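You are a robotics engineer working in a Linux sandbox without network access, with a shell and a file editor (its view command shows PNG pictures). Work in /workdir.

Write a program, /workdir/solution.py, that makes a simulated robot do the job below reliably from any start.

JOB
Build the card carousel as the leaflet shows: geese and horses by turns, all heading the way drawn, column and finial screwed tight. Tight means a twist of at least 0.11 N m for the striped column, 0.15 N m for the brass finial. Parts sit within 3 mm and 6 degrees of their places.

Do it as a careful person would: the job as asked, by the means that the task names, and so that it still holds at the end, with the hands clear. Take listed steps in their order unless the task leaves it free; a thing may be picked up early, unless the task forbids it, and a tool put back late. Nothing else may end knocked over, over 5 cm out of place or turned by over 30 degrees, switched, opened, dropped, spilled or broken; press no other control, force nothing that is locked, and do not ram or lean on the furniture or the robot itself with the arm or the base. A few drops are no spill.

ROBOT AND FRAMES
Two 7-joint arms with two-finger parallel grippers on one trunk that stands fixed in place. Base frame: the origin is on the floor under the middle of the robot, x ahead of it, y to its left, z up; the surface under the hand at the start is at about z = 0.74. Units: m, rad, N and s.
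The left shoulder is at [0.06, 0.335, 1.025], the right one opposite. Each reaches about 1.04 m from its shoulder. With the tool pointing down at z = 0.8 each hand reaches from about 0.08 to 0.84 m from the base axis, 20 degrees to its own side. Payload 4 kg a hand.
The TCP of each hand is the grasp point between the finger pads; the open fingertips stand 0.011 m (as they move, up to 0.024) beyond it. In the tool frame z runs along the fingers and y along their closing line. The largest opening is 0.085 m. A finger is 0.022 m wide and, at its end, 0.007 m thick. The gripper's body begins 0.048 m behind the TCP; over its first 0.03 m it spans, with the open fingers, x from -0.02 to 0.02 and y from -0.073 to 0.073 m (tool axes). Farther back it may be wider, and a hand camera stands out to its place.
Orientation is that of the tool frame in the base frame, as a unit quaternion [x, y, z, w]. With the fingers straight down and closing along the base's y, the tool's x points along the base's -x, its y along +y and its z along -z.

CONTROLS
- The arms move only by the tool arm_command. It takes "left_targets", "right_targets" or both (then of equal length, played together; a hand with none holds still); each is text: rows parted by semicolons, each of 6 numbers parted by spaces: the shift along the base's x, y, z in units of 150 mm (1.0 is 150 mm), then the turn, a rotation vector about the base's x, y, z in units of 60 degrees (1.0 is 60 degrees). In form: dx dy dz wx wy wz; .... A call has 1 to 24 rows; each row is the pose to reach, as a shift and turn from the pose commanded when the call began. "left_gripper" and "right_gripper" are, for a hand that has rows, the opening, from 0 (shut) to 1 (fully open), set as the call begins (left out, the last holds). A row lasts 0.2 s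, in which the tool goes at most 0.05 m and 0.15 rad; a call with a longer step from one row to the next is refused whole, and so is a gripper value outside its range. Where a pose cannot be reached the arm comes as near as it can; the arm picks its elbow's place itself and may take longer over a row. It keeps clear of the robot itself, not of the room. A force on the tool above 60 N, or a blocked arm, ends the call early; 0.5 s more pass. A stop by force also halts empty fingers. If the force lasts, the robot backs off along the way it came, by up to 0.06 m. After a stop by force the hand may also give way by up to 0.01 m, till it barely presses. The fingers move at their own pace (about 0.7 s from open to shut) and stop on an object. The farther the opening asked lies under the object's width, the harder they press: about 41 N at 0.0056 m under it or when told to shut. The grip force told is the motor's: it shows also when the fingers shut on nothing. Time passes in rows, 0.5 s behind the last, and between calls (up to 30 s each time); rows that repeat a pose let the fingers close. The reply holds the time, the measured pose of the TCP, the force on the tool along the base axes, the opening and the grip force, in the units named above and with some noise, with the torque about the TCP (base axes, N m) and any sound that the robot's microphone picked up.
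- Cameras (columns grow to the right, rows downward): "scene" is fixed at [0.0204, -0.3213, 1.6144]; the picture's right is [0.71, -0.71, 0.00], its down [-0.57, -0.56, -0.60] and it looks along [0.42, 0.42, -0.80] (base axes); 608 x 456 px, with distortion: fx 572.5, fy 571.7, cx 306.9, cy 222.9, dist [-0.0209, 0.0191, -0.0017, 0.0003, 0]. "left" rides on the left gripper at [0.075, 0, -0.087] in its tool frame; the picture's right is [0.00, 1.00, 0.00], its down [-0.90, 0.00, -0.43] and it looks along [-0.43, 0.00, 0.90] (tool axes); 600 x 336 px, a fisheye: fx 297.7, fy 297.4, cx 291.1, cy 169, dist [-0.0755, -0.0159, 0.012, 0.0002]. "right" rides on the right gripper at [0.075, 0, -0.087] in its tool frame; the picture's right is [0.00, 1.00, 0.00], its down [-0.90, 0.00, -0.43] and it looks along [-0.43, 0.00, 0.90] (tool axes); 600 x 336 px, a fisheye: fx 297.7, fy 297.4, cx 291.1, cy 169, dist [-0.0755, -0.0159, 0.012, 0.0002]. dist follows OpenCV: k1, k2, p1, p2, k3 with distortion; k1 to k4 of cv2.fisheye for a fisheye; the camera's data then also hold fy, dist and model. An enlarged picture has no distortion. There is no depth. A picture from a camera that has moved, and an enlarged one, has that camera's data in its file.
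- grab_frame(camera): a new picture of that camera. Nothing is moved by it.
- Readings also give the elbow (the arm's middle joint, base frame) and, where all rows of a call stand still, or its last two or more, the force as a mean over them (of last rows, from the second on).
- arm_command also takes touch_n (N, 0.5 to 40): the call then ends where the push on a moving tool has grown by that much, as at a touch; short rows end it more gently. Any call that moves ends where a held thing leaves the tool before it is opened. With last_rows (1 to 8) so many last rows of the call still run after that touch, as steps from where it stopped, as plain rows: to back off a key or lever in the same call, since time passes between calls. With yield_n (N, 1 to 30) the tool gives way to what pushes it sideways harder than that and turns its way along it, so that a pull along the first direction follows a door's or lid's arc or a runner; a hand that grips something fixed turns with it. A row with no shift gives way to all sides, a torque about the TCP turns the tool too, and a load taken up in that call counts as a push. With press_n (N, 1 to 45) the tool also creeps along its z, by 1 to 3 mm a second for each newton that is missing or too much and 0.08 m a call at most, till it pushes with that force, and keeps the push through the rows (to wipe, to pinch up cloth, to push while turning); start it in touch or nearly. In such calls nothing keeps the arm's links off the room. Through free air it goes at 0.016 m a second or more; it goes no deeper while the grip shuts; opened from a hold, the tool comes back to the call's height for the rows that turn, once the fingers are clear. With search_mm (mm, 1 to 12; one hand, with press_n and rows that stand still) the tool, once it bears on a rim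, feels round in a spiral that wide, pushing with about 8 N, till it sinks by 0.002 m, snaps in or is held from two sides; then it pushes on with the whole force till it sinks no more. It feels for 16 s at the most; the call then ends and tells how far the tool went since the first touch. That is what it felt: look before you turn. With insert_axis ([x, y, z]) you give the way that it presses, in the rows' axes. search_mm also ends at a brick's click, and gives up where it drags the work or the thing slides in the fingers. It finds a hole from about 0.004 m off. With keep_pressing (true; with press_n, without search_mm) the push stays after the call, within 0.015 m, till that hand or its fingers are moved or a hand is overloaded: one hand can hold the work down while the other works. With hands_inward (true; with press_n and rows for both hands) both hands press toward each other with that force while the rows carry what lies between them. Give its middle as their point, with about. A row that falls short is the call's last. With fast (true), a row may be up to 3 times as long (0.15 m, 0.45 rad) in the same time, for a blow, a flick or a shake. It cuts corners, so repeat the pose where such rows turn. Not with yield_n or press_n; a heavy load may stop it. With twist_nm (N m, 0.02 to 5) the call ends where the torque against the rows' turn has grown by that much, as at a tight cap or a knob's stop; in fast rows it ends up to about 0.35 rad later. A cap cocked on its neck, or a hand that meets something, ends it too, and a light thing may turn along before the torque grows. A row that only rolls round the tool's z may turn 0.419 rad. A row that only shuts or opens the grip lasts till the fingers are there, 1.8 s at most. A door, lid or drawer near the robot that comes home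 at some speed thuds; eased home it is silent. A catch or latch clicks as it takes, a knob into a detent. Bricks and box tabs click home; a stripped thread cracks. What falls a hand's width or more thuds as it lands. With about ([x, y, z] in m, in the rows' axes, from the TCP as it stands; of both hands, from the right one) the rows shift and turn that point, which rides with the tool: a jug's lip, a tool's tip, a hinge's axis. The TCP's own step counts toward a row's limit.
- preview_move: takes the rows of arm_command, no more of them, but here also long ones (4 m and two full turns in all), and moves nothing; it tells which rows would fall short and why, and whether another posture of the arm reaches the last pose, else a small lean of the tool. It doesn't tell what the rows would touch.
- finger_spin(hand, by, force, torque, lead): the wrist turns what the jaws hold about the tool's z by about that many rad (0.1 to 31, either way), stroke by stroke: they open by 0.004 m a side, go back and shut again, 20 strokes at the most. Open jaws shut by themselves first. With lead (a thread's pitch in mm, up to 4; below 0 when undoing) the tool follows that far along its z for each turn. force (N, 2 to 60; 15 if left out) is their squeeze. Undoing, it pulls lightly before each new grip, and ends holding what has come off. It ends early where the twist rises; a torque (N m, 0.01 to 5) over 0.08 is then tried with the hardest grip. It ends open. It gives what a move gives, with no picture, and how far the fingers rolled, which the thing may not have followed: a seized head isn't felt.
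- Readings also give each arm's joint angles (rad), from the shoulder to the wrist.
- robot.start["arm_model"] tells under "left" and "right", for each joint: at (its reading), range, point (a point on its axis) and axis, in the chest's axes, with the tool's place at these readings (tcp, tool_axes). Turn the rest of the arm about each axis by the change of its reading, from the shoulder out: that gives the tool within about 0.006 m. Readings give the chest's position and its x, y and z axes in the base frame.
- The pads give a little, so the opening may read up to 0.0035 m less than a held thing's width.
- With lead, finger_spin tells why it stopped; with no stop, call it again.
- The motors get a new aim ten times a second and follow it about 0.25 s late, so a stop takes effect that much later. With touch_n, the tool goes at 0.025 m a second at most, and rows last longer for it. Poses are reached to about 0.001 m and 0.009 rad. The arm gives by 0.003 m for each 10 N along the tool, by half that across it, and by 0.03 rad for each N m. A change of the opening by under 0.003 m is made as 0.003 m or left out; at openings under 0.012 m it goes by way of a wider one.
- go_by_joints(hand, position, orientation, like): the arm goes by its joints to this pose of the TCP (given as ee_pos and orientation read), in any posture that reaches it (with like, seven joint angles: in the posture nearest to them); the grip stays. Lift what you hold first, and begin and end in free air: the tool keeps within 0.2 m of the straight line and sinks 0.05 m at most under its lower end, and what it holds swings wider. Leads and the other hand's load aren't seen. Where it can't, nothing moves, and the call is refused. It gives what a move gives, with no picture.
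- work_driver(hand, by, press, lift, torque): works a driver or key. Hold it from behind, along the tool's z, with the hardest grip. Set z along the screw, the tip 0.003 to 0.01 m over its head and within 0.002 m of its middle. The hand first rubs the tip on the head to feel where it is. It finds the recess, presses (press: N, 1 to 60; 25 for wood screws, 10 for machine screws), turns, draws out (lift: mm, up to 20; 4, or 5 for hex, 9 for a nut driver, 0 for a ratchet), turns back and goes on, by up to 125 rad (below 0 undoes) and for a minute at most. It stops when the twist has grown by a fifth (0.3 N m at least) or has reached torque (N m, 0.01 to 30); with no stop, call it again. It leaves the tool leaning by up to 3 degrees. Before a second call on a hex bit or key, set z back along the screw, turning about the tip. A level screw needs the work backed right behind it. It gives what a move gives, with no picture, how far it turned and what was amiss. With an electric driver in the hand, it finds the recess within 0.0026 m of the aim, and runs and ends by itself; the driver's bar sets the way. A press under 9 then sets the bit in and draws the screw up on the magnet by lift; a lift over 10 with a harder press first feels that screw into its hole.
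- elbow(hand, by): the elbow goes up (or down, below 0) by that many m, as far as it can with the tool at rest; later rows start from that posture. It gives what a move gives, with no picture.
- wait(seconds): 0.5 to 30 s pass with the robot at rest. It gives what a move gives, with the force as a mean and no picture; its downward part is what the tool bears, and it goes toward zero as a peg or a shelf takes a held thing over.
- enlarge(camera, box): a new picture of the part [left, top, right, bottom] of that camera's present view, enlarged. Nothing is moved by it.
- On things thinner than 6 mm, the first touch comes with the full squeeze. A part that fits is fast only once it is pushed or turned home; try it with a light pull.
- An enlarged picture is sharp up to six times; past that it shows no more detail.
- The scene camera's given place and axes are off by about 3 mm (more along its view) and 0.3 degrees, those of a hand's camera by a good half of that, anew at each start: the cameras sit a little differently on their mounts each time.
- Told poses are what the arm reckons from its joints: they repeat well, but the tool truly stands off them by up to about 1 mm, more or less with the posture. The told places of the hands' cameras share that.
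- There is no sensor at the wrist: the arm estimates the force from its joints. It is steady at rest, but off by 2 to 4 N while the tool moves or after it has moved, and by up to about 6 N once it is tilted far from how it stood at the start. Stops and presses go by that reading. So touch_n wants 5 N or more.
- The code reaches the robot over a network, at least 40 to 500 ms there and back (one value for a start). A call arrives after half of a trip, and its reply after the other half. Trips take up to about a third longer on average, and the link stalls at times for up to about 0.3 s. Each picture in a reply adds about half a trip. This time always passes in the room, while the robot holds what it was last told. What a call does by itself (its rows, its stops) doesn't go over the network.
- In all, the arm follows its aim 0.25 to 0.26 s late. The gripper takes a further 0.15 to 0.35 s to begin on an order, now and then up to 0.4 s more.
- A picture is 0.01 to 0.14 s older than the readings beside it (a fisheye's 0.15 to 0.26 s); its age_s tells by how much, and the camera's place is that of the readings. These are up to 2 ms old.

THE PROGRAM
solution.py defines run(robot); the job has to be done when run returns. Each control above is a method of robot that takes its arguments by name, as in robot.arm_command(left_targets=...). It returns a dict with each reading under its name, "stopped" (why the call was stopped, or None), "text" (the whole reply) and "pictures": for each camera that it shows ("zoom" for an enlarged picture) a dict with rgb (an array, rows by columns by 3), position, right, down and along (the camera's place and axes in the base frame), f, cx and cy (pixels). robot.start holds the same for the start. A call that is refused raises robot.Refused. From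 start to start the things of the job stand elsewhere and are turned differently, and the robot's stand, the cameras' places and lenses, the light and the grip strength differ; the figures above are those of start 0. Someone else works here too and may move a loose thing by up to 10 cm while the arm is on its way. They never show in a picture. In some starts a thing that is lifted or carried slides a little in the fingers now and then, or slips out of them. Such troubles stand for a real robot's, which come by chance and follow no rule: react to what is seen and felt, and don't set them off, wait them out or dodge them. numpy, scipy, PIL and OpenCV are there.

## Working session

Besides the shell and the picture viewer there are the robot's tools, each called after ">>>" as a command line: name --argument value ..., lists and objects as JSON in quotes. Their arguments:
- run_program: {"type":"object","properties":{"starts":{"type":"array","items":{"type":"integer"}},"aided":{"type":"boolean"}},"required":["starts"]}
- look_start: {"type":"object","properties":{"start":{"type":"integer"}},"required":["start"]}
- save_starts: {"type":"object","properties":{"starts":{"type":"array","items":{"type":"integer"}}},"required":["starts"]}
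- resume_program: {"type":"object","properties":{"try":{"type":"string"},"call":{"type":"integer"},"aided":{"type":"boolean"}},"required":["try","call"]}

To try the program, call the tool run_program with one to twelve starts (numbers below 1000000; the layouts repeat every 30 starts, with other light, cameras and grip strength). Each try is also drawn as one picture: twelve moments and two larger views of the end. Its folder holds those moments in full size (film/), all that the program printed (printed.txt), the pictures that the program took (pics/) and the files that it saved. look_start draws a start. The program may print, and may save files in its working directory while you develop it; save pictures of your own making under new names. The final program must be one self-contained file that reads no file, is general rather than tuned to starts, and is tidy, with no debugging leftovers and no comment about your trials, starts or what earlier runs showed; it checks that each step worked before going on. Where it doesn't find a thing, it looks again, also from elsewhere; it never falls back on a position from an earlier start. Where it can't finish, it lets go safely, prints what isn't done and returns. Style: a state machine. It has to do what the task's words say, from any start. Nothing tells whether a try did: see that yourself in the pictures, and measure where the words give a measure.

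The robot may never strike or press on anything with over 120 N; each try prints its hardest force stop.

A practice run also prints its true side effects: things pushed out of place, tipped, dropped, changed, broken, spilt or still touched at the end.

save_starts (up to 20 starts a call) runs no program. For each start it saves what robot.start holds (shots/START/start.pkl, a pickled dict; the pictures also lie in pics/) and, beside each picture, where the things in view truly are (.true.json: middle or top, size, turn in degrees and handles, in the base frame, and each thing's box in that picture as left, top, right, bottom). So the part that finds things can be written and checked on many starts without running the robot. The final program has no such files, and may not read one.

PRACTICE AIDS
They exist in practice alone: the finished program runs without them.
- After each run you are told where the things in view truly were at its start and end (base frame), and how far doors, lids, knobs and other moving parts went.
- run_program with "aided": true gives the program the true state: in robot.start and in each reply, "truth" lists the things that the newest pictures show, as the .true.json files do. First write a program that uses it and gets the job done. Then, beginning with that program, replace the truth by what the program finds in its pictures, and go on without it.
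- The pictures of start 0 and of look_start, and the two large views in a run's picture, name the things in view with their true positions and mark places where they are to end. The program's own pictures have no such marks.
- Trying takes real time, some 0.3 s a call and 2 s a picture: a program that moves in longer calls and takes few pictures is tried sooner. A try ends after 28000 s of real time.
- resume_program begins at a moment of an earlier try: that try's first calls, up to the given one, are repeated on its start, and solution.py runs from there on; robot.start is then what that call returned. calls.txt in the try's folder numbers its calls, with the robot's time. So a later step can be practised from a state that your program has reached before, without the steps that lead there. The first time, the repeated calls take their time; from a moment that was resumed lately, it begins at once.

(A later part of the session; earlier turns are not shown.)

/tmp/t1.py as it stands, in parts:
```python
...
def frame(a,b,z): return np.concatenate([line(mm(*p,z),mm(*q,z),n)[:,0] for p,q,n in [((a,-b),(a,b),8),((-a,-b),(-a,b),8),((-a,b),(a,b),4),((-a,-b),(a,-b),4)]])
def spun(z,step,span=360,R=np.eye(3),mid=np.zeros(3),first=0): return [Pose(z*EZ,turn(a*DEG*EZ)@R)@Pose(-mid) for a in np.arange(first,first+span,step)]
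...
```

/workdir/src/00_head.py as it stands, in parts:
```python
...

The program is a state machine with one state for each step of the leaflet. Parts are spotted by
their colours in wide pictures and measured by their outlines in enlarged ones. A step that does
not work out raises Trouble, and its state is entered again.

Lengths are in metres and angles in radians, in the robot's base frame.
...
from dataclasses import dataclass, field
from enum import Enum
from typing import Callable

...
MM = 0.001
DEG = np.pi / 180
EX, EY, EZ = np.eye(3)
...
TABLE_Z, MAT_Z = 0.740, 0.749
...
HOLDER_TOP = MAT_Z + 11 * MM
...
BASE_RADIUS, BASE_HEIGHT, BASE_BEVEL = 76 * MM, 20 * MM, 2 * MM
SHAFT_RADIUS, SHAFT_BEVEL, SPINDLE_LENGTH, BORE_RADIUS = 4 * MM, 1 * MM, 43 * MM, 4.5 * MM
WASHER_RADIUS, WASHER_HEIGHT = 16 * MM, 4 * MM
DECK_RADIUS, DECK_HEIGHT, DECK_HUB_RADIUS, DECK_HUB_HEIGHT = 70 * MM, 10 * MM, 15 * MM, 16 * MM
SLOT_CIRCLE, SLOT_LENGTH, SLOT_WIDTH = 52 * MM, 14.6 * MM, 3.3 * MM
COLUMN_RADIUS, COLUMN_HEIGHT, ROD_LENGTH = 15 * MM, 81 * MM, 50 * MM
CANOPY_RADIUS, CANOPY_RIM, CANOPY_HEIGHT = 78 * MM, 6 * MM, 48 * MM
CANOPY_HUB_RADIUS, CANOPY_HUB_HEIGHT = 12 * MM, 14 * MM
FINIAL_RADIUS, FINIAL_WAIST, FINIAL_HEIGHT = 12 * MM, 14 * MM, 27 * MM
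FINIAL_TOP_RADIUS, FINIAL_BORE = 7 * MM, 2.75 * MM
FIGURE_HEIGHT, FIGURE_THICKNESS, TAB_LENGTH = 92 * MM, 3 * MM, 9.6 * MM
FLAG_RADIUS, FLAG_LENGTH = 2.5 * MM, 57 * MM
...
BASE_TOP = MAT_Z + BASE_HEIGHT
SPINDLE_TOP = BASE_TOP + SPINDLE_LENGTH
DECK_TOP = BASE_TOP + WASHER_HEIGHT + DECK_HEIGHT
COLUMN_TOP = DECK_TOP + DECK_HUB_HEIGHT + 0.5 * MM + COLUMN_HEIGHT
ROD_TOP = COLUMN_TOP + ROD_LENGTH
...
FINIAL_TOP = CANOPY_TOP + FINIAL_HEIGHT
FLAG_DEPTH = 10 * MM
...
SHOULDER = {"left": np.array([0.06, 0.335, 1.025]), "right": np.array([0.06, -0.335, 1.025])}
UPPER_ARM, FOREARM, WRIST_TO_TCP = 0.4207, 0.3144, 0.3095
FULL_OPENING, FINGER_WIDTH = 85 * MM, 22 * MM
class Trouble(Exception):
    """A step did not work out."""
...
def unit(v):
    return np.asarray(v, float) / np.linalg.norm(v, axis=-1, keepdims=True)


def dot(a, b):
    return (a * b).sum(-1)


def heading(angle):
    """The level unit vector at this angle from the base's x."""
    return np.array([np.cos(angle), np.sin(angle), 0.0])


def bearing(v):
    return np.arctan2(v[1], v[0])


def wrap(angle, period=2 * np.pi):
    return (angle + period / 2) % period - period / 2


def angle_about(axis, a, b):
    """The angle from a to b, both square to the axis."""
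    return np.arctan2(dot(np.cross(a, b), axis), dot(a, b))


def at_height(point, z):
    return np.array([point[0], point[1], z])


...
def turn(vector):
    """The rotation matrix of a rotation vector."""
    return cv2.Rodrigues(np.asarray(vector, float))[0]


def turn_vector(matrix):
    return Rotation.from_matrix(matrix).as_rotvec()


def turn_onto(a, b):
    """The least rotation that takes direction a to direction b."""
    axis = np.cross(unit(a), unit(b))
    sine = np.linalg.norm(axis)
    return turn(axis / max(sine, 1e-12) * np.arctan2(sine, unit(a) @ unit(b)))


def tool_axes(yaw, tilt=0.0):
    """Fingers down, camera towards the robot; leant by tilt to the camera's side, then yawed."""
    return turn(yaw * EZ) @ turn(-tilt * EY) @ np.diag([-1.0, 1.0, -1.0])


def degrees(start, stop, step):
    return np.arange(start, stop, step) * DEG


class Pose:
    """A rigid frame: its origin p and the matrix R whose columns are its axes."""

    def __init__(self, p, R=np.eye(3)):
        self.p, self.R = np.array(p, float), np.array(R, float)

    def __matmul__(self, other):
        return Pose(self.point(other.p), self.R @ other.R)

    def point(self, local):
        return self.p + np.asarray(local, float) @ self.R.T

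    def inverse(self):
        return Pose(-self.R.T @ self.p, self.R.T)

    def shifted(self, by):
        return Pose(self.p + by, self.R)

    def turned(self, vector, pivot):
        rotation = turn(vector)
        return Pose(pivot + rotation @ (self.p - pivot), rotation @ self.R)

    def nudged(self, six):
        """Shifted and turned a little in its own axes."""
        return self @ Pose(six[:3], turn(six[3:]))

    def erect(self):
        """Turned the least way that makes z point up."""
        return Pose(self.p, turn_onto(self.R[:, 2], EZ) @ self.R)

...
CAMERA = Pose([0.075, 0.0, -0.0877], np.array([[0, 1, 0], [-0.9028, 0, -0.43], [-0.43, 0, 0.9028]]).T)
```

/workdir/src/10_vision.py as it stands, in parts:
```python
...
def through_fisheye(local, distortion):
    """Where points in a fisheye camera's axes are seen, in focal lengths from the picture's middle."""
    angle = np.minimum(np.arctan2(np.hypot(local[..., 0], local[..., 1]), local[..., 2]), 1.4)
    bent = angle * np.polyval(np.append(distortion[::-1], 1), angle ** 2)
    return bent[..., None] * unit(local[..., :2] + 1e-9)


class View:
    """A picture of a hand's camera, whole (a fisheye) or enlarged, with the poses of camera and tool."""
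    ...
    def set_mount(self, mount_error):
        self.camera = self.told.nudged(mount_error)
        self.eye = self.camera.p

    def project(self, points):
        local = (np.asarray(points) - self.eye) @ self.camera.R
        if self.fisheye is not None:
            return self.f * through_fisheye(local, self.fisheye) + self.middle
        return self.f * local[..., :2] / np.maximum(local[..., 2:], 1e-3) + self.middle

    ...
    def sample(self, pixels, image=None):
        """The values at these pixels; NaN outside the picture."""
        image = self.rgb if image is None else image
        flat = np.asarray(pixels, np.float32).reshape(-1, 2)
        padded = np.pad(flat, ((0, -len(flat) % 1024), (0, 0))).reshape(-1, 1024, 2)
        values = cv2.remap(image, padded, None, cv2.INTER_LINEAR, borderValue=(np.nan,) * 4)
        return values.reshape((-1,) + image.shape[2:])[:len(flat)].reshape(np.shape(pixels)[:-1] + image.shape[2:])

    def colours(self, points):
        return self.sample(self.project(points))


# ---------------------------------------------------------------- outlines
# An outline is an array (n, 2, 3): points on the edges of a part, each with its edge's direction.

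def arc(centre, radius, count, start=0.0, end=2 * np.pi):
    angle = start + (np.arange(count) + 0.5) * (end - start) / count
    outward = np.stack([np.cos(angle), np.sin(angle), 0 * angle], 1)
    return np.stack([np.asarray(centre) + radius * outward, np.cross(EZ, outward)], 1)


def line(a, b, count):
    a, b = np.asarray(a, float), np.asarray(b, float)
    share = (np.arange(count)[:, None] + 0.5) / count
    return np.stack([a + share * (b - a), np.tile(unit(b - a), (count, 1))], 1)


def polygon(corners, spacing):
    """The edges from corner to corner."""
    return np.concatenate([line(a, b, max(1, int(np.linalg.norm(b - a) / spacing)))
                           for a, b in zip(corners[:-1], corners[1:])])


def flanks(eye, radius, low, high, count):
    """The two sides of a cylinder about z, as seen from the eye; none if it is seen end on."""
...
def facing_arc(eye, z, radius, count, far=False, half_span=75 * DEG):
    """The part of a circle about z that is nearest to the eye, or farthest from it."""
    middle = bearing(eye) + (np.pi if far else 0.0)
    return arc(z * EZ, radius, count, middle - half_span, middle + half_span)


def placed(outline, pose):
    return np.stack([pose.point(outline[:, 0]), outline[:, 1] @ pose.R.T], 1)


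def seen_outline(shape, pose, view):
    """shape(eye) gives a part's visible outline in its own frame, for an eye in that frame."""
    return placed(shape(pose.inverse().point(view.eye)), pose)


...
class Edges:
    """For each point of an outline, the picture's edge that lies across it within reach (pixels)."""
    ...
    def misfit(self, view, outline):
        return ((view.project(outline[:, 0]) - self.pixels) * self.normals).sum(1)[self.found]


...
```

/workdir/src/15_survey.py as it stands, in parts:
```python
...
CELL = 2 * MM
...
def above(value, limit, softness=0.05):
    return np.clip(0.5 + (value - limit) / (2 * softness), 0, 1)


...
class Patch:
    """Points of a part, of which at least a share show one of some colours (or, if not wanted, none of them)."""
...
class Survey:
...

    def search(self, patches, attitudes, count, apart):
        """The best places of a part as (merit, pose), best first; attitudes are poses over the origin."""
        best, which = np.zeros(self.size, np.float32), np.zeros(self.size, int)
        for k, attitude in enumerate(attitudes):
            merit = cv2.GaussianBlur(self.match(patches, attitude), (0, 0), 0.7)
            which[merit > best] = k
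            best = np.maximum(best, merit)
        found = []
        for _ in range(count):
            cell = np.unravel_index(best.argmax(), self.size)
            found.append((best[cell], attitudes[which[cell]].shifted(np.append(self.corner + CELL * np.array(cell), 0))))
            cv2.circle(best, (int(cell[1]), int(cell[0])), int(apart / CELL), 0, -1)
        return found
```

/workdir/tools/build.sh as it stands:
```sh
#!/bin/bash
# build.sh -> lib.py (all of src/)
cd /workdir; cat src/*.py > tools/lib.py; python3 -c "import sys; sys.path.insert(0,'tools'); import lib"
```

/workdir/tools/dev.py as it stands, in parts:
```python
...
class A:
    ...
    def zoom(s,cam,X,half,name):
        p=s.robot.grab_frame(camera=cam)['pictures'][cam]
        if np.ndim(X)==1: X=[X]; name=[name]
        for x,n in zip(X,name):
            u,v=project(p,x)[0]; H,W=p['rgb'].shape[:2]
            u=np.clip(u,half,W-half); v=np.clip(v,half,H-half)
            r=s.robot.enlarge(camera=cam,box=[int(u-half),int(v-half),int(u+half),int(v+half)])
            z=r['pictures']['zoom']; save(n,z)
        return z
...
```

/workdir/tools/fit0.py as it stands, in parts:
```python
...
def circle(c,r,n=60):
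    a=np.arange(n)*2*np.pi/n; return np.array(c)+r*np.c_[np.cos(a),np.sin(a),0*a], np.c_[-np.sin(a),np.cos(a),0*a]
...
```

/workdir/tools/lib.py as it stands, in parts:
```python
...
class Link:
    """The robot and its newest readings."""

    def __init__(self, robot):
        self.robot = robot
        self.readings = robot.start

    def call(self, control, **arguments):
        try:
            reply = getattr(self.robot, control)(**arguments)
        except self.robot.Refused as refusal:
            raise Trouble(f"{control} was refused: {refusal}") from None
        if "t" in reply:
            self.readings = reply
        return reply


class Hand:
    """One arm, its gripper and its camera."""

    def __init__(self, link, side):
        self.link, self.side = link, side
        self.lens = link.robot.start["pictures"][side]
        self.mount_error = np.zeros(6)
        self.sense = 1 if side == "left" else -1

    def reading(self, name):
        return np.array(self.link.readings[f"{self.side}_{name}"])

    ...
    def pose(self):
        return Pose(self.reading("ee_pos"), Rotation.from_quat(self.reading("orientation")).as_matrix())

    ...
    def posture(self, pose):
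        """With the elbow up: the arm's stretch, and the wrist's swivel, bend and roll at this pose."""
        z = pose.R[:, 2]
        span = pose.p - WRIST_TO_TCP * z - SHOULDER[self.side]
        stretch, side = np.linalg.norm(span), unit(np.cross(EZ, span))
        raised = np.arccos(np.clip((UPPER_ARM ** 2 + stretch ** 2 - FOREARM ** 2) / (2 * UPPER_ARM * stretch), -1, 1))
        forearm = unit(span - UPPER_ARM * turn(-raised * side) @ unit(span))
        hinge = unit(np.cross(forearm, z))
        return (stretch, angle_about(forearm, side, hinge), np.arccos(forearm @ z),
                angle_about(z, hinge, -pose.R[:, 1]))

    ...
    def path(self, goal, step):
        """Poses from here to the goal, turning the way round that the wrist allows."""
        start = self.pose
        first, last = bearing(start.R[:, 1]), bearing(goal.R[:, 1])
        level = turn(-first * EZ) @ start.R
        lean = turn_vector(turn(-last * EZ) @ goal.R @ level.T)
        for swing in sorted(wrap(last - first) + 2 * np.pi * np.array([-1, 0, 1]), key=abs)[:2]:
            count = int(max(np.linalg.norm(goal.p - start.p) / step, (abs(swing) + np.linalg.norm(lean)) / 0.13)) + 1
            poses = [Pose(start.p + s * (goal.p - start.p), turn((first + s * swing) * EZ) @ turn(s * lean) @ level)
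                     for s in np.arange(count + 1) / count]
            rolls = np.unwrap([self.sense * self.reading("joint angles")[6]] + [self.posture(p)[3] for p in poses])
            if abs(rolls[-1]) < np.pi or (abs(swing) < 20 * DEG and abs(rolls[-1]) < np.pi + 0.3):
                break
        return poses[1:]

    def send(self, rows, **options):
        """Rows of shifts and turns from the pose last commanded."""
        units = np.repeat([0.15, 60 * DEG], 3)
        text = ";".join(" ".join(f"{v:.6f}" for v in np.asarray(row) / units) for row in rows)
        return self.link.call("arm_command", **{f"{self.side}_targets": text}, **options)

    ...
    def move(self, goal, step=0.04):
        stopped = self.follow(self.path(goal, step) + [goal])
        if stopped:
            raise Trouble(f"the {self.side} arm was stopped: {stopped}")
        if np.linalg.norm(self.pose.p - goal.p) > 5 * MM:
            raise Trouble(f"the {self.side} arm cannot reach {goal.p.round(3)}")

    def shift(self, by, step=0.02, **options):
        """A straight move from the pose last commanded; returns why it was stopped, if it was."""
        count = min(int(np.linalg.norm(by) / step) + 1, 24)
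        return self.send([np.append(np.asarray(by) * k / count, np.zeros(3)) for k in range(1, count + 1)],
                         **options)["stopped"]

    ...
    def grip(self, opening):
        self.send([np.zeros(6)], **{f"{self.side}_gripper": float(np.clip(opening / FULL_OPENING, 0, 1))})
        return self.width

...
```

```bash
cd /workdir && python3 - <<'E'
import re
p='src/00_head.py'; s=open(p).read()
s=s.replace('''The program is a state machine with one state for each step of the leaflet. Parts are spotted by
their colours in wide pictures and measured by their outlines in enlarged ones. A step that does
not work out raises Trouble, and its state is entered again.
''','''The program is a state machine that takes each part of the leaflet through the states PICK, MOUNT,
SCREW and CHECK. Parts are spotted by their colours in wide pictures and measured by their outlines
in enlarged ones. A state that does not work out raises Trouble, which leads to RECOVER.
''')
s=s.replace('''        return Pose(self.point(other.p), self.R @ other.R)''','''        return Pose(self.p + self.R @ other.p, self.R @ other.R)''')
s=s.replace('''    """A rigid frame: its origin p and the matrix R whose columns are its axes."""

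    def __init__(self, p, R=np.eye(3)):
        self.p, self.R = np.array(p, float), np.array(R, float)
''','''    """A rigid frame: its origin p and the matrix R whose columns are its axes."""

    def __init__(self, p=(0, 0, 0), R=np.eye(3)):
        self.p, self.R = np.array(p, float), np.array(R, float)

    @staticmethod
    def stack(poses):
        """Many poses as one, so that they can be multiplied from the right at once."""
        return Pose([pose.p for pose in poses], [pose.R for pose in poses])
''')
s=s.replace('''def degrees(start, stop, step):''','''def millimetres(*values):
    return np.array(values, float) * MM


def degrees(start, stop, step):''')
s=s.replace('''    def erect(self):''','''    def spun(self, angle):
        """Turned about the upright through its origin."""
        return self.turned(angle * EZ, self.p)

    def erect(self):''')
s=s.replace("from enum import Enum\n","from enum import Enum, auto\n")
open(p,'w').write(s)
p='src/10_vision.py'; s=open(p).read()
s=s.replace('''    def colours(self, points):
        return self.sample(self.project(points))
''','''    def colours(self, points):
        return self.sample(self.project(points))

    def blind(self, points):
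        """Takes out of the picture what lies behind the body that these points span."""
        ahead = points[(points - self.eye) @ self.camera.R[:, 2] > 10 * MM]
        hidden = np.zeros(self.rgb.shape[:2], np.uint8)
        if len(ahead) > 2:
            cv2.fillConvexPoly(hidden, cv2.convexHull(self.project(ahead).astype(np.int32)), 1)
        self.rgb[hidden > 0] = np.nan
''')
s=s.replace('''def line(a, b, count):''','''def circle(z, radius, count):
    return arc(z * EZ, radius, count)


def line(a, b, count):''')
s=s.replace('''def seen_outline(shape, pose, view):
    """shape(eye) gives a part's visible outline in its own frame, for an eye in that frame."""
''','''def raised(shape, z):
    return lambda eye: placed(shape(eye - z * EZ), Pose(z * EZ))


def joined(*shapes):
    return lambda eye: np.concatenate([shape(eye) for shape in shapes])


def seen_outline(shape, pose, view):
''')
s=s.replace('''# An outline is an array (n, 2, 3): points on the edges of a part, each with its edge's direction.
''','''# An outline is an array (n, 2, 3): points on the edges of a part, each with its edge's direction.
# A shape is a function that gives a part's outline as an eye sees it, both in the part's frame.
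''')
open(p,'w').write(s)
p='src/15_survey.py'; s=open(p).read()
s=s.replace('''    def search(self, patches, attitudes, count, apart):
        """The best places of a part as (merit, pose), best first; attitudes are poses over the origin."""
''','''    def search(self, patches, attitudes, allowed=None, count=1, apart=30 * MM):
        """The best places of a part as (merit, pose), best first.

        attitudes are poses over the origin; allowed tells of points whether the part may be there.
        """
''')
s=s.replace('''        found = []
        for _ in range(count):''','''        places = np.dstack([*(np.indices(self.size) * CELL + self.corner[:, None, None]), np.zeros(self.size)])
        if allowed:
            best[~allowed(places)] = 0
        found = []
        for _ in range(count):''')
s=s.replace('''attitudes[which[cell]].shifted(np.append(self.corner + CELL * np.array(cell), 0))))''','''attitudes[which[cell]].shifted(places[cell])))''')
open(p,'w').write(s)
E
cat > src/20_shapes.py <<'E'


# ---------------------------------------------------------------- the parts' shapes
# A part's origin is the middle of its foot, and its z points up as it is mounted.

def base_shape(eye):
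    return circle(BASE_HEIGHT - BASE_BEVEL, BASE_RADIUS, 120)


def shaft_shape(eye):
    """The tip of the spindle or of the column's rod, with the origin at its end."""
    return np.concatenate([circle(-SHAFT_BEVEL, SHAFT_RADIUS, 20), flanks(eye, SHAFT_RADIUS, -10 * MM, -2 * MM, 8)])


def washer_shape(eye):
    return np.concatenate([circle(WASHER_HEIGHT, WASHER_RADIUS, 40), circle(WASHER_HEIGHT, BORE_RADIUS, 16)])


def slot_shape(eye):
    """A slot in the deck, in the frame of the figure that stands in it."""
    corners = np.array([(1, 1), (-1, 1), (-1, -1), (1, -1), (1, 1)]) * [SLOT_LENGTH / 2, SLOT_WIDTH / 2]
    return polygon(np.column_stack([corners, np.full(5, TAB_LENGTH)]), 1.5 * MM)


# The figures' seats in the deck's frame: they head anticlockwise, as seen from above.
SEATS = [Pose(SLOT_CIRCLE * heading(a) + (DECK_HEIGHT - TAB_LENGTH) * EZ).spun(a + np.pi / 2) for a in degrees(0, 360, 60)]


def deck_shape(eye):
    hub_top = DECK_HEIGHT + DECK_HUB_HEIGHT
    return np.concatenate([circle(DECK_HEIGHT, DECK_RADIUS, 70), circle(hub_top, DECK_HUB_RADIUS, 24)]
                          + [placed(slot_shape(eye)[::2], seat) for seat in SEATS])


def column_shape(eye):
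    return np.concatenate([flanks(eye, COLUMN_RADIUS, 0, COLUMN_HEIGHT, 16),
                           flanks(eye, SHAFT_RADIUS, COLUMN_HEIGHT + 3 * MM, COLUMN_HEIGHT + ROD_LENGTH - 2 * MM, 10),
                           facing_arc(eye, COLUMN_HEIGHT, COLUMN_RADIUS, 12), facing_arc(eye, 0, COLUMN_RADIUS, 12)])


def canopy_shape(eye):
    return np.concatenate([circle(CANOPY_RIM, CANOPY_RADIUS, 70), circle(CANOPY_HEIGHT, CANOPY_HUB_RADIUS, 24),
                           circle(CANOPY_HEIGHT, BORE_RADIUS, 12)])


def socket_shape(eye):
    """The finial's top with the hole for the flag, with the origin in the hole's mouth."""
    return np.concatenate([circle(0, FINIAL_TOP_RADIUS, 20), circle(0, FINIAL_BORE, 16)])


def finial_shape(eye):
    return np.concatenate([raised(socket_shape, FINIAL_HEIGHT)(eye), flanks(eye, FINIAL_RADIUS, 0, FINIAL_WAIST, 4),
                           facing_arc(eye, 0, FINIAL_RADIUS, 14)])


def in_plane(*corners):
    """Points in the plane of a flat part, from millimetres along its x and z."""
    return np.array([(x, 0, z) for x, z in corners]) * MM


def card(corners, thickness=FIGURE_THICKNESS, spacing=2.5 * MM):
    """The shape of a flat piece; its edge runs anticlockwise through the corners, seen from -y."""
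    edge = polygon(corners, spacing)

    def shape(eye):
        edge_seen = dot(np.cross(edge[:, 1], -EY), eye - edge[:, 0]) > 0
        return np.concatenate([placed(edge[edge_seen != (side * eye[1] > thickness / 2)], Pose(side * thickness / 2 * EY))
                               for side in (-1, 1)])
    return shape


def both_sides(corners):
    """The shapes of an edge on the x side of a figure's pole, and of its mirror image."""
    return card(corners, spacing=1.5 * MM), card(corners[::-1] * [-1, 1, 1], spacing=1.5 * MM)


SHOULDER_AND_POLE = joined(*both_sides(in_plane((11, 9.6), (11, 14.6), (3.5, 14.6), (3.5, 37))),
                           card(in_plane((3.5, 59), (3.5, 101.6), (-3.5, 101.6), (-3.5, 59))))
GOOSE_BODY = in_plane((-23, 58.6), (-19, 49.6), (-18.7, 46.6), (-16, 41.6), (-10, 38.6), (-2.5, 37.2), (5, 38.6),
                      (11, 42.1), (13.2, 47.1), (12.3, 50.6), (15, 57.6), (14.7, 65.1), (17.2, 66.6), (23, 67.4),
                      (16.5, 71.1), (13, 73), (9.5, 71.6), (8.2, 67.6), (8.5, 58.6), (7, 54.9), (4, 56.4), (-3, 57.2),
                      (-10, 56.3), (-16, 52.9), (-23, 58.6))
HORSE_BODY = in_plane((-20.7, 42.4), (-16, 48.1), (-14, 44.6), (-20.3, 29.6), (-18.7, 27.6), (-13, 35.6), (-10.5, 42.9),
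                      (-2, 41.3), (8, 43.1), (14, 40.1), (13.3, 31.9), (15.2, 30.3), (17, 31.6), (17.8, 41.1),
                      (12.5, 45.2), (13, 48.6), (12.7, 51.6), (15.2, 59.8), (20.7, 57.9), (23.3, 61.1), (21.5, 64.4),
                      (13.3, 69.3), (9.7, 74.1), (9.2, 67.1), (7.3, 64.6), (4.5, 56.3), (-2, 57.2), (-9, 56.3),
                      (-14.5, 53.6), (-17.5, 53.4), (-22.5, 44.4), (-20.7, 42.4))


def tab_shape(eye):
    """The foot of a figure, seen edge on."""
    side = np.sign(eye[0])
    tip = millimetres((5.5, -1.5, 2.5), (5.5, -0.6, 0), (5.5, 0.6, 0), (5.5, 1.5, 2.5)) * [side, 1, 1]
    tip[[0, 3], 0] = 7 * MM * side
    sides = [line(millimetres(11 * side, y, 9.6), millimetres(11 * side, y, 14.6), 5) for y in (-1.6, 1.6)]
    return np.concatenate([polygon(tip, 0.4 * MM)] + sides)


def beyond_tab(eye):
    """Where the sides of a figure seen edge on would run on, past its tab."""
    x = 5.5 * np.sign(eye[0])
    return np.concatenate([line(millimetres(x, y, -1), millimetres(x, y, -5), 5) for y in (-1.5, 1.5)])


def flag_shape(eye):
    pennant = card(in_plane((2.5, 22.5), (25.5, 30.5), (2.5, 38.5)), 1.5 * MM, 2 * MM)
    return np.concatenate([flanks(eye, FLAG_RADIUS, 13 * MM, FLAG_LENGTH - 2 * MM, 14), pennant(eye),
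                           facing_arc(eye, FLAG_LENGTH - MM, FLAG_RADIUS, 8, far=True)])


def flag_foot_shape(eye):
    return np.concatenate([flanks(eye, FLAG_RADIUS, 2 * MM, 20 * MM, 10), facing_arc(eye, MM, FLAG_RADIUS, 12)])


def beyond_flag_foot(eye):
    return flanks(eye, FLAG_RADIUS, -6 * MM, -2 * MM, 5)
E
cat > src/25_kinds.py <<'E'


# ---------------------------------------------------------------- the kinds of parts

class Prism:
    """A solid along z: a rectangle with these half sides, widened all round by the radius."""

    def __init__(self, low, high, radius=0.0, half=(0, 0), x=0.0):
        self.low, self.high, self.radius, self.half, self.x = low, high, radius, np.array(half), x

    def distance(self, points):
        beside = np.abs(points[..., :2] - [self.x, 0]) - self.half
        beside = np.linalg.norm(np.maximum(beside, 0), axis=-1) + np.minimum(beside.max(-1), 0) - self.radius
        beyond = np.maximum(self.low - points[..., 2], points[..., 2] - self.high)
        return np.hypot(np.maximum(beside, 0), np.maximum(beyond, 0)) + np.minimum(np.maximum(beside, beyond), 0)

    def surface(self, spacing=12 * MM):
        corners = np.array([(1, 1, 0), (-1, 1, 0), (-1, -1, 0), (1, -1, 0), (1, 1, 0)]) * np.append(self.half, 0)
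        rim = (ring(0, self.radius, max(8, int(6 * self.radius / spacing))) if self.radius
               else np.concatenate([corners[1:], polygon(corners, spacing)[:, 0]]))
        levels = np.linspace(self.low, self.high, int((self.high - self.low) / (1.5 * spacing)) + 2)
        return np.concatenate([rim + [self.x, 0, z] for z in levels])


def ring(z, radius, count):
    return circle(z, radius, count)[:, 0]


def rings(count, *levels):
    """Points on circles about z, each given in millimetres as its height and radius."""
    return np.concatenate([ring(z * MM, radius * MM, count) for z, radius in levels])


def on_axis(*heights):
    return np.outer(heights, EZ) * MM


def fingertip_reach(opening):
    """How far the fingertips stand beyond the TCP; they swing out on a link as they shut."""
    return np.sqrt(57.5 ** 2 - (opening / MM / 2 - 5.5) ** 2) * MM - 33 * MM


def grips(width, lowest, inset, tilts, yaws=(0,), x=0.0):
    """Poses of the tool that hold a thing this wide, with no finger lower than lowest.

    The tool's axis meets the upright through x at inset behind the fingertips.
    """
    poses = []
    for tilt in np.array(tilts) * DEG:
        z = lowest + inset * np.cos(tilt) + FINGER_WIDTH / 2 * abs(np.sin(tilt))
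        poses += [Pose([x, 0, z], tool_axes(yaw * DEG, tilt)) @ Pose((inset - fingertip_reach(width)) * EZ) for yaw in yaws]
    return poses


LAID = Pose(R=turn(90 * DEG * EY))  # a round part on its side, with its top towards x


def lying_grips(radius, along):
    """Grips on a round part that lies on its side: upright ones, and such that can stand it up."""
    poses = [grip for lowest in (2 * MM - radius, -0.6 * radius)
             for grip in grips(2 * radius, lowest, 0.7 * radius, (-55, -45, -35, -20, 0, 15, 30), (0,), along)
             + grips(2 * radius, lowest, 0.7 * radius, (-30, -15, 0, 20), (180,), along)]
    return [LAID.inverse() @ pose.turned(roll * EX, np.zeros(3)) for pose in poses for roll in degrees(-20, 21, 10)]


@dataclass(eq=False)
class Kind:
    """What is known of a part before it is seen."""
    name: str
    shape: Callable
    patches: list                       # its colours
    solids: list                        # its bulk
    seat: float                         # the height of its foot in the carousel
    rests: tuple = (MAT_Z,)             # heights at which its foot may be found
    period: float = 0.0                 # the turn after which it looks alike; 0 if it is round
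    width: float = 0.0                  # between the fingers
    grips: list = field(default_factory=list)
    lying_grips: list = field(default_factory=list)
    socket: Callable = None             # the shape of what it is put on or in, with the origin at the mouth
    mouth: float = 0.0                  # the height of that mouth
    foot: Callable = None               # for a slim part, the shape of the end that goes in
    beyond_foot: Callable = None
    twist: float = 0.0                  # with which it is tightened, in N m

    def __post_init__(self):
        self.surface = np.concatenate([solid.surface() for solid in self.solids])
        self.height = self.surface[:, 2].max()
        self.middle = self.height / 2 * EZ
        self.size = np.linalg.norm(self.surface - self.middle, axis=1).max()
        self.radius = np.linalg.norm(self.surface[:, :2], axis=1).max()

    def standing(self, step):
        """The ways in which it may stand over the origin, by steps of turn."""
        return [Pose(z * EZ).spun(yaw) for z in self.rests for yaw in np.arange(0, self.period or step, step)]

    def lying(self, step, floors=((MAT_Z + TABLE_Z) / 2,)):
        """The ways in which it may lie with its middle over the origin."""
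        return [Pose((z + self.width / 2) * EZ).spun(yaw) @ LAID @ Pose(-self.middle)
                for z in floors for yaw in np.arange(0, 2 * np.pi, step) if self.lying_grips]


def figure(name, body, colour, points):
    patches = [Patch(colour, points, 0.7), Patch("gold yellow", on_axis(24, 32, 68, 80, 94), 0.6),
               Patch("wood", millimetres((12, 6, 10), (-12, 6, 10), (12, -6, 10), (-12, -6, 10))),
               Patch("white pink", in_plane((-12, 68), (-14, 80), (14, 86)), wanted=False),
               Patch("white pink wood", rings(8, (30, 30)), 0.8, wanted=False)]
    solids = [Prism(0, TAB_LENGTH + FIGURE_HEIGHT, half=millimetres(3.5, 1.5)),
              Prism(27 * MM, 74 * MM, half=millimetres(23, 1.5))]
    return Kind(name, joined(SHOULDER_AND_POLE, card(body)), patches, solids, DECK_TOP - TAB_LENGTH,
                rests=(HOLDER_TOP - TAB_LENGTH,), period=2 * np.pi, width=FIGURE_THICKNESS,
                grips=grips(FIGURE_THICKNESS, 76 * MM, 17 * MM, (20, 25, 30, 35), (0, 180)),
                socket=raised(slot_shape, -TAB_LENGTH), mouth=DECK_TOP, foot=tab_shape, beyond_foot=beyond_tab)


BASE = Kind(
    "base", base_shape,
    [Patch("mint", np.concatenate([rings(16, (20, 70)), rings(4, (20, 35))])),
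     Patch("mint", rings(16, (20, 83)), wanted=False), Patch("gold yellow", on_axis(35, 45, 55), 0.6)],
    [Prism(0, BASE_HEIGHT, BASE_RADIUS), Prism(BASE_HEIGHT, BASE_HEIGHT + SPINDLE_LENGTH, SHAFT_RADIUS)], MAT_Z)

WASHER = Kind(
    "washer", washer_shape,
    [Patch("blue", rings(8, (4, 11))), Patch("blue", rings(8, (4, 22)), wanted=False)],
    [Prism(0, WASHER_HEIGHT, WASHER_RADIUS)], BASE_TOP, rests=(MAT_Z + 8 * MM, MAT_Z),
    width=2 * WASHER_RADIUS, grips=grips(2 * WASHER_RADIUS, 0.3 * MM, 0, (0,)), socket=shaft_shape, mouth=SPINDLE_TOP)

DECK = Kind(
    "deck", deck_shape,
    [Patch("yellow", np.concatenate([rings(16, (10, 64)), rings(6, (10, 32))])),
     Patch("yellow", rings(16, (10, 78)), wanted=False)],
    [Prism(0, DECK_HEIGHT, DECK_RADIUS), Prism(DECK_HEIGHT, DECK_HEIGHT + DECK_HUB_HEIGHT, DECK_HUB_RADIUS)],
    BASE_TOP + WASHER_HEIGHT, period=60 * DEG, width=2 * DECK_HUB_RADIUS,
    grips=grips(2 * DECK_HUB_RADIUS, DECK_HEIGHT + 2 * MM, 6 * MM, (0, -10, -20)), socket=shaft_shape, mouth=SPINDLE_TOP)

COLUMN = Kind(
    "column", column_shape,
    [Patch("red pink white", rings(4, (5, 8), (26, 8), (51, 8), (76, 8))),
     Patch("red", rings(5, (11, 7), (41, 7), (71, 7)), 0.3), Patch("gold", on_axis(92, 99, 106, 113, 120, 127), 0.6),
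     Patch("red pink", np.concatenate([rings(4, (21, 32), (61, 32)), on_axis(-14, 99, 107)]), wanted=False)],
    [Prism(0, COLUMN_HEIGHT, COLUMN_RADIUS), Prism(COLUMN_HEIGHT, COLUMN_HEIGHT + ROD_LENGTH, SHAFT_RADIUS)],
    COLUMN_TOP - COLUMN_HEIGHT, width=2 * COLUMN_RADIUS,
    grips=grips(2 * COLUMN_RADIUS, COLUMN_HEIGHT - 15 * MM, 0, (0,)), lying_grips=lying_grips(COLUMN_RADIUS, 58 * MM),
    socket=shaft_shape, mouth=SPINDLE_TOP, twist=0.2)

GOOSE = figure("goose", GOOSE_BODY, "white", in_plane((-15, 46), (-8, 41), (5, 43), (8, 50), (11.5, 62), (12, 70)))
HORSE = figure("horse", HORSE_BODY, "pink", in_plane((-10, 50), (-2, 46), (7, 49), (11, 60), (17, 63), (-15, 36)))

CANOPY = Kind(
    "canopy", canopy_shape,
    [Patch("red pink white", np.concatenate([rings(16, (9, 72)), rings(7, (23, 40))])),
     Patch("red", rings(19, (14, 60)), 0.4), Patch("red", rings(19, (6, 86)), wanted=False),
     Patch("yellow", rings(4, (48, 8)), 0.6)],
    [Prism(0, 12 * MM, CANOPY_RADIUS), Prism(12 * MM, 22 * MM, 62 * MM), Prism(22 * MM, 32 * MM, 40 * MM),
     Prism(32 * MM, CANOPY_HEIGHT, CANOPY_HUB_RADIUS)],
    CANOPY_TOP - CANOPY_HEIGHT, width=2 * CANOPY_HUB_RADIUS,
    grips=grips(2 * CANOPY_HUB_RADIUS, CANOPY_HEIGHT - CANOPY_HUB_HEIGHT + 1 * MM, 6 * MM, (0, -10, -20)),
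    socket=shaft_shape, mouth=ROD_TOP)

FINIAL = Kind(
    "finial", finial_shape,
    [Patch("gold yellow", np.concatenate([rings(6, (7, 7)), rings(3, (21, 4))])), Patch("gold", rings(6, (9, 6)), 0.5),
     Patch("yellow wood", rings(10, (7, 21)), wanted=False)],
    [Prism(0, FINIAL_WAIST, FINIAL_RADIUS), Prism(FINIAL_WAIST, FINIAL_HEIGHT, FINIAL_TOP_RADIUS)],
    CANOPY_TOP, width=2 * FINIAL_RADIUS, grips=grips(2 * FINIAL_RADIUS, 2 * MM, 0, (0,)),
    socket=shaft_shape, mouth=ROD_TOP, twist=0.22)

FLAG = Kind(
    "flag", flag_shape,
    [Patch("blue", in_plane((6, 28), (6, 33), (12, 30.5)), 0.5), Patch("wood", on_axis(18, 26, 34, 42, 50), 0.6),
     Patch("wood", rings(6, (11, 8))), Patch("wood blue", rings(8, (11, 26)), 0.8, wanted=False)],
    [Prism(0, FLAG_LENGTH, FLAG_RADIUS), Prism(22 * MM, 39 * MM, half=millimetres(12, 1), x=14 * MM)],
    FINIAL_TOP - FLAG_DEPTH, period=2 * np.pi, width=2 * FLAG_RADIUS,
    grips=grips(2 * FLAG_RADIUS, 36 * MM, 12 * MM, (10, 20, 30), (0, 180)),
    socket=socket_shape, mouth=FINIAL_TOP, foot=flag_foot_shape, beyond_foot=beyond_flag_foot)

FIGURES = (GOOSE, HORSE)
STEPS = [WASHER, DECK, COLUMN] + 3 * [GOOSE] + 3 * [HORSE] + [CANOPY, FINIAL, FLAG]
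E
cat > src/30_hand.py <<'E'


# ---------------------------------------------------------------- the hands

def finger_surfaces(opening):
    """Points on each of the two fingers, in the tool's axes."""
    heights = np.arange(0, 50, 7) * MM
    thickness = np.interp(heights, millimetres(0, 15, 22, 45), millimetres(7, 8, 15, 28))
    half_width = np.interp(heights, millimetres(25, 60), millimetres(11, 20))
    finger = np.array([(x * half, opening / 2 + y, fingertip_reach(opening) - height)
                       for height, thick, half in zip(heights, thickness, half_width)
                       for x in np.linspace(-1, 1, 5) for y in (0, thick)])
    return finger, finger * [1, -1, 1]


def hand_surface(opening):
    """Points on a gripper, its camera and its wrist, in the tool's axes."""
    links = [Prism(z, z, half=(20 * MM, shut + (73 * MM - shut) * opening / FULL_OPENING))
             for z, shut in millimetres((-37, 40), (-48, 50), (-62, 62), (-78, 62))]
    body = [Prism(-200 * MM, -78 * MM, 45 * MM), Prism(-130 * MM, -78 * MM, half=millimetres(28, 25), x=72 * MM)]
    wrist = Prism(-360 * MM, -200 * MM, 60 * MM)
    return np.concatenate([*finger_surfaces(opening), *(link.surface(8 * MM) for link in links),
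                           *(solid.surface() for solid in body), wrist.surface(25 * MM)])


class Link:
    """The robot and its newest readings."""

    def __init__(self, robot):
        self.robot = robot
        self.readings = robot.start

    def call(self, control, **arguments):
        try:
            reply = getattr(self.robot, control)(**arguments)
        except self.robot.Refused as refusal:
            raise Trouble(f"{control} was refused: {refusal}") from None
        if "t" in reply:
            self.readings = reply
        return reply


class Hand:
    """One arm, its gripper and its camera."""

    def __init__(self, link, side):
        self.link, self.side = link, side
        self.sense = 1 if side == "left" else -1
        self.lens = link.robot.start["pictures"][side]
        self.mount_error = np.zeros(6)
        self.rest = Pose([0.30, 0.45 * self.sense, 1.07], tool_axes(150 * DEG * self.sense))

    def reading(self, name):
        return np.array(self.link.readings[f"{self.side}_{name}"])

    @property
    def pose(self):
        return Pose(self.reading("ee_pos"), Rotation.from_quat(self.reading("orientation")).as_matrix())

    @property
    def width(self):
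        return float(self.reading("width"))

    def posture(self, pose):
        """With the elbow up: the arm's stretch, and the wrist's swivel, bend and roll at this pose."""
        z = pose.R[..., 2]
        span = pose.p - WRIST_TO_TCP * z - SHOULDER[self.side]
        stretch, side = np.linalg.norm(span, axis=-1), unit(np.cross(EZ, span))
        cosine = np.clip((UPPER_ARM ** 2 + stretch ** 2 - FOREARM ** 2) / (2 * UPPER_ARM * stretch), -1, 1)[..., None]
        forearm = unit(span - UPPER_ARM * (cosine * unit(span) + np.sqrt(1 - cosine ** 2) * np.cross(unit(span), side)))
        hinge = unit(np.cross(forearm, z))
        return (stretch, angle_about(forearm, side, hinge), np.arccos(dot(forearm, z)),
                angle_about(z, hinge, -pose.R[..., 1]))

    def strain(self, pose):
        """How awkward a pose is for the arm; up to 1 it is reached with ease."""
        stretch, swivel, bend, roll = self.posture(pose)
        return np.max(np.abs([(stretch - 0.5) / 0.22, swivel / 2.0, (bend - 1.15) / 0.78, roll / 2.9]), axis=0)

    def effort(self, pose):
        """The cost of a pose in a plan."""
        strain = self.strain(pose)
        return np.where(strain > 1, np.inf, strain ** 4)

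    def path(self, start, goal, step=0.04):
        """Poses from the start to the goal, turning the way round that the wrist allows."""
        def spin(pose):
            return bearing(turn_onto(pose.R[:, 2], -EZ) @ pose.R[:, 1]) - np.pi / 2

        lean = turn_vector(turn_onto(start.R[:, 2], goal.R[:, 2]))
        for swing in sorted(wrap(spin(goal) - spin(start)) + 2 * np.pi * np.array([-1, 0, 1]), key=abs)[:2]:
            count = int(max(np.linalg.norm(goal.p - start.p) / step, (abs(swing) + np.linalg.norm(lean)) / 0.13)) + 1
            poses = [Pose(start.p + s * (goal.p - start.p),
                          turn_onto(-EZ, turn(s * lean) @ start.R[:, 2]) @ tool_axes(spin(start) + s * swing))
                     for s in np.arange(count + 1) / count]
            rolls = np.unwrap([self.sense * self.reading("joint angles")[6], *self.posture(Pose.stack(poses))[3]])
            if abs(rolls[-1]) < np.pi + (0.3 if abs(swing) < 20 * DEG else 0):
                break
        return poses[1:]

    def send(self, rows, **options):
        """Rows of shifts and turns from the pose last commanded; returns why they were stopped, if they were."""
        units = np.repeat([0.15, 60 * DEG], 3)
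        text = ";".join(" ".join(f"{v:.6f}" for v in np.asarray(row) / units) for row in rows)
        return self.link.call("arm_command", **{f"{self.side}_targets": text}, **options)["stopped"]

    def move(self, goal, step=0.04):
        poses = self.path(self.pose, goal, step) + [goal]
        for k in range(0, len(poses), 24):
            here = self.pose
            stopped = self.send([np.append(p.p - here.p, turn_vector(p.R @ here.R.T)) for p in poses[k:k + 24]])
            if stopped:
                raise Trouble(f"the {self.side} arm was stopped: {stopped}")
        if np.linalg.norm(self.pose.p - goal.p) > 5 * MM:
            raise Trouble(f"the {self.side} arm cannot reach {goal.p.round(3)}")

    def shift(self, by, step=0.02, **options):
        """A straight move from the pose last commanded; returns why it was stopped, if it was."""
        count = int(np.linalg.norm(by) / step) + 1
        for done in range(0, count, 24):
            stopped = self.send([np.append(by * k / count, np.zeros(3)) for k in range(1, min(count - done, 24) + 1)],
                                **options)
            if stopped:
                return stopped
        return None

    def roll(self, angle, step, **options):
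        """Turns the tool about the upright; returns why it was stopped, if it was."""
        count = int(np.ceil(abs(angle) / step))
        return self.send([[0, 0, 0, 0, 0, angle * k / count] for k in range(1, count + 1)], **options)

    def grip(self, opening):
        self.send([np.zeros(6)], **{f"{self.side}_gripper": float(np.clip(opening / FULL_OPENING, 0, 1))})

    def glance(self):
        """A whole picture."""
        return View(self.link.call("grab_frame", camera=self.side)["pictures"][self.side], self.mount_error)

    def look(self, point, radius):
        """An enlarged picture of what lies within the radius about the point, without the fingers."""
        local = (self.pose @ CAMERA).inverse().point(point)
        middle = self.lens["f"] * through_fisheye(local, self.lens["dist"]) + [self.lens["cx"], self.lens["cy"]]
        size = np.array(self.lens["rgb"].shape[1::-1])
        half = np.clip(self.lens["f"] * np.arctan(radius / np.linalg.norm(local)), 45, size.min() / 2)
        middle = np.clip(middle, half, size - half)
        box = [int(round(v)) for v in (*(middle - half), *(middle + half))]
        view = View(self.link.call("enlarge", camera=self.side, box=box)["pictures"]["zoom"], self.mount_error)
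        for finger in finger_surfaces(self.width):
            view.blind(view.tool.point(finger))
        return view

    def calibrate(self, views, shape, poses, height):
        """Finds how the camera truly sits on its mount, from views of a round part that stands at this height.

        poses are that part's poses as fitted in each view; returns its true pose.
        """
        edges = [Edges(v, seen_outline(shape, p, v), 3) for v, p in zip(views, poses)]
        start = Pose(at_height(np.mean([p.p for p in poses], 0), height))
        spread = np.array([2 * MM] * 3 + [0.12 * DEG] * 3 + [10 * MM, 10 * MM, 0.1 * MM, 0.03 * DEG, 0.03 * DEG, 0])

        def misfits(values):
            pose = start.nudged(values[6:] * spread[6:])
            for view in views:
                view.set_mount(values[:6] * spread[:6])
            return np.concatenate([e.misfit(v, seen_outline(shape, pose, v)) for v, e in zip(views, edges)])

        values = least_squares(lambda x: np.append(np.arctan(misfits(x) / 3), x), np.zeros(12)).x
        if np.percentile(np.abs(misfits(values)), 85) > 2.5:
            raise Trouble(f"the {self.side} camera's views of the base do not agree")
        self.mount_error = values[:6] * spread[:6]
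        return start.nudged(values[6:] * spread[6:])
E
tools/build.sh
```

```text
(no output)
```

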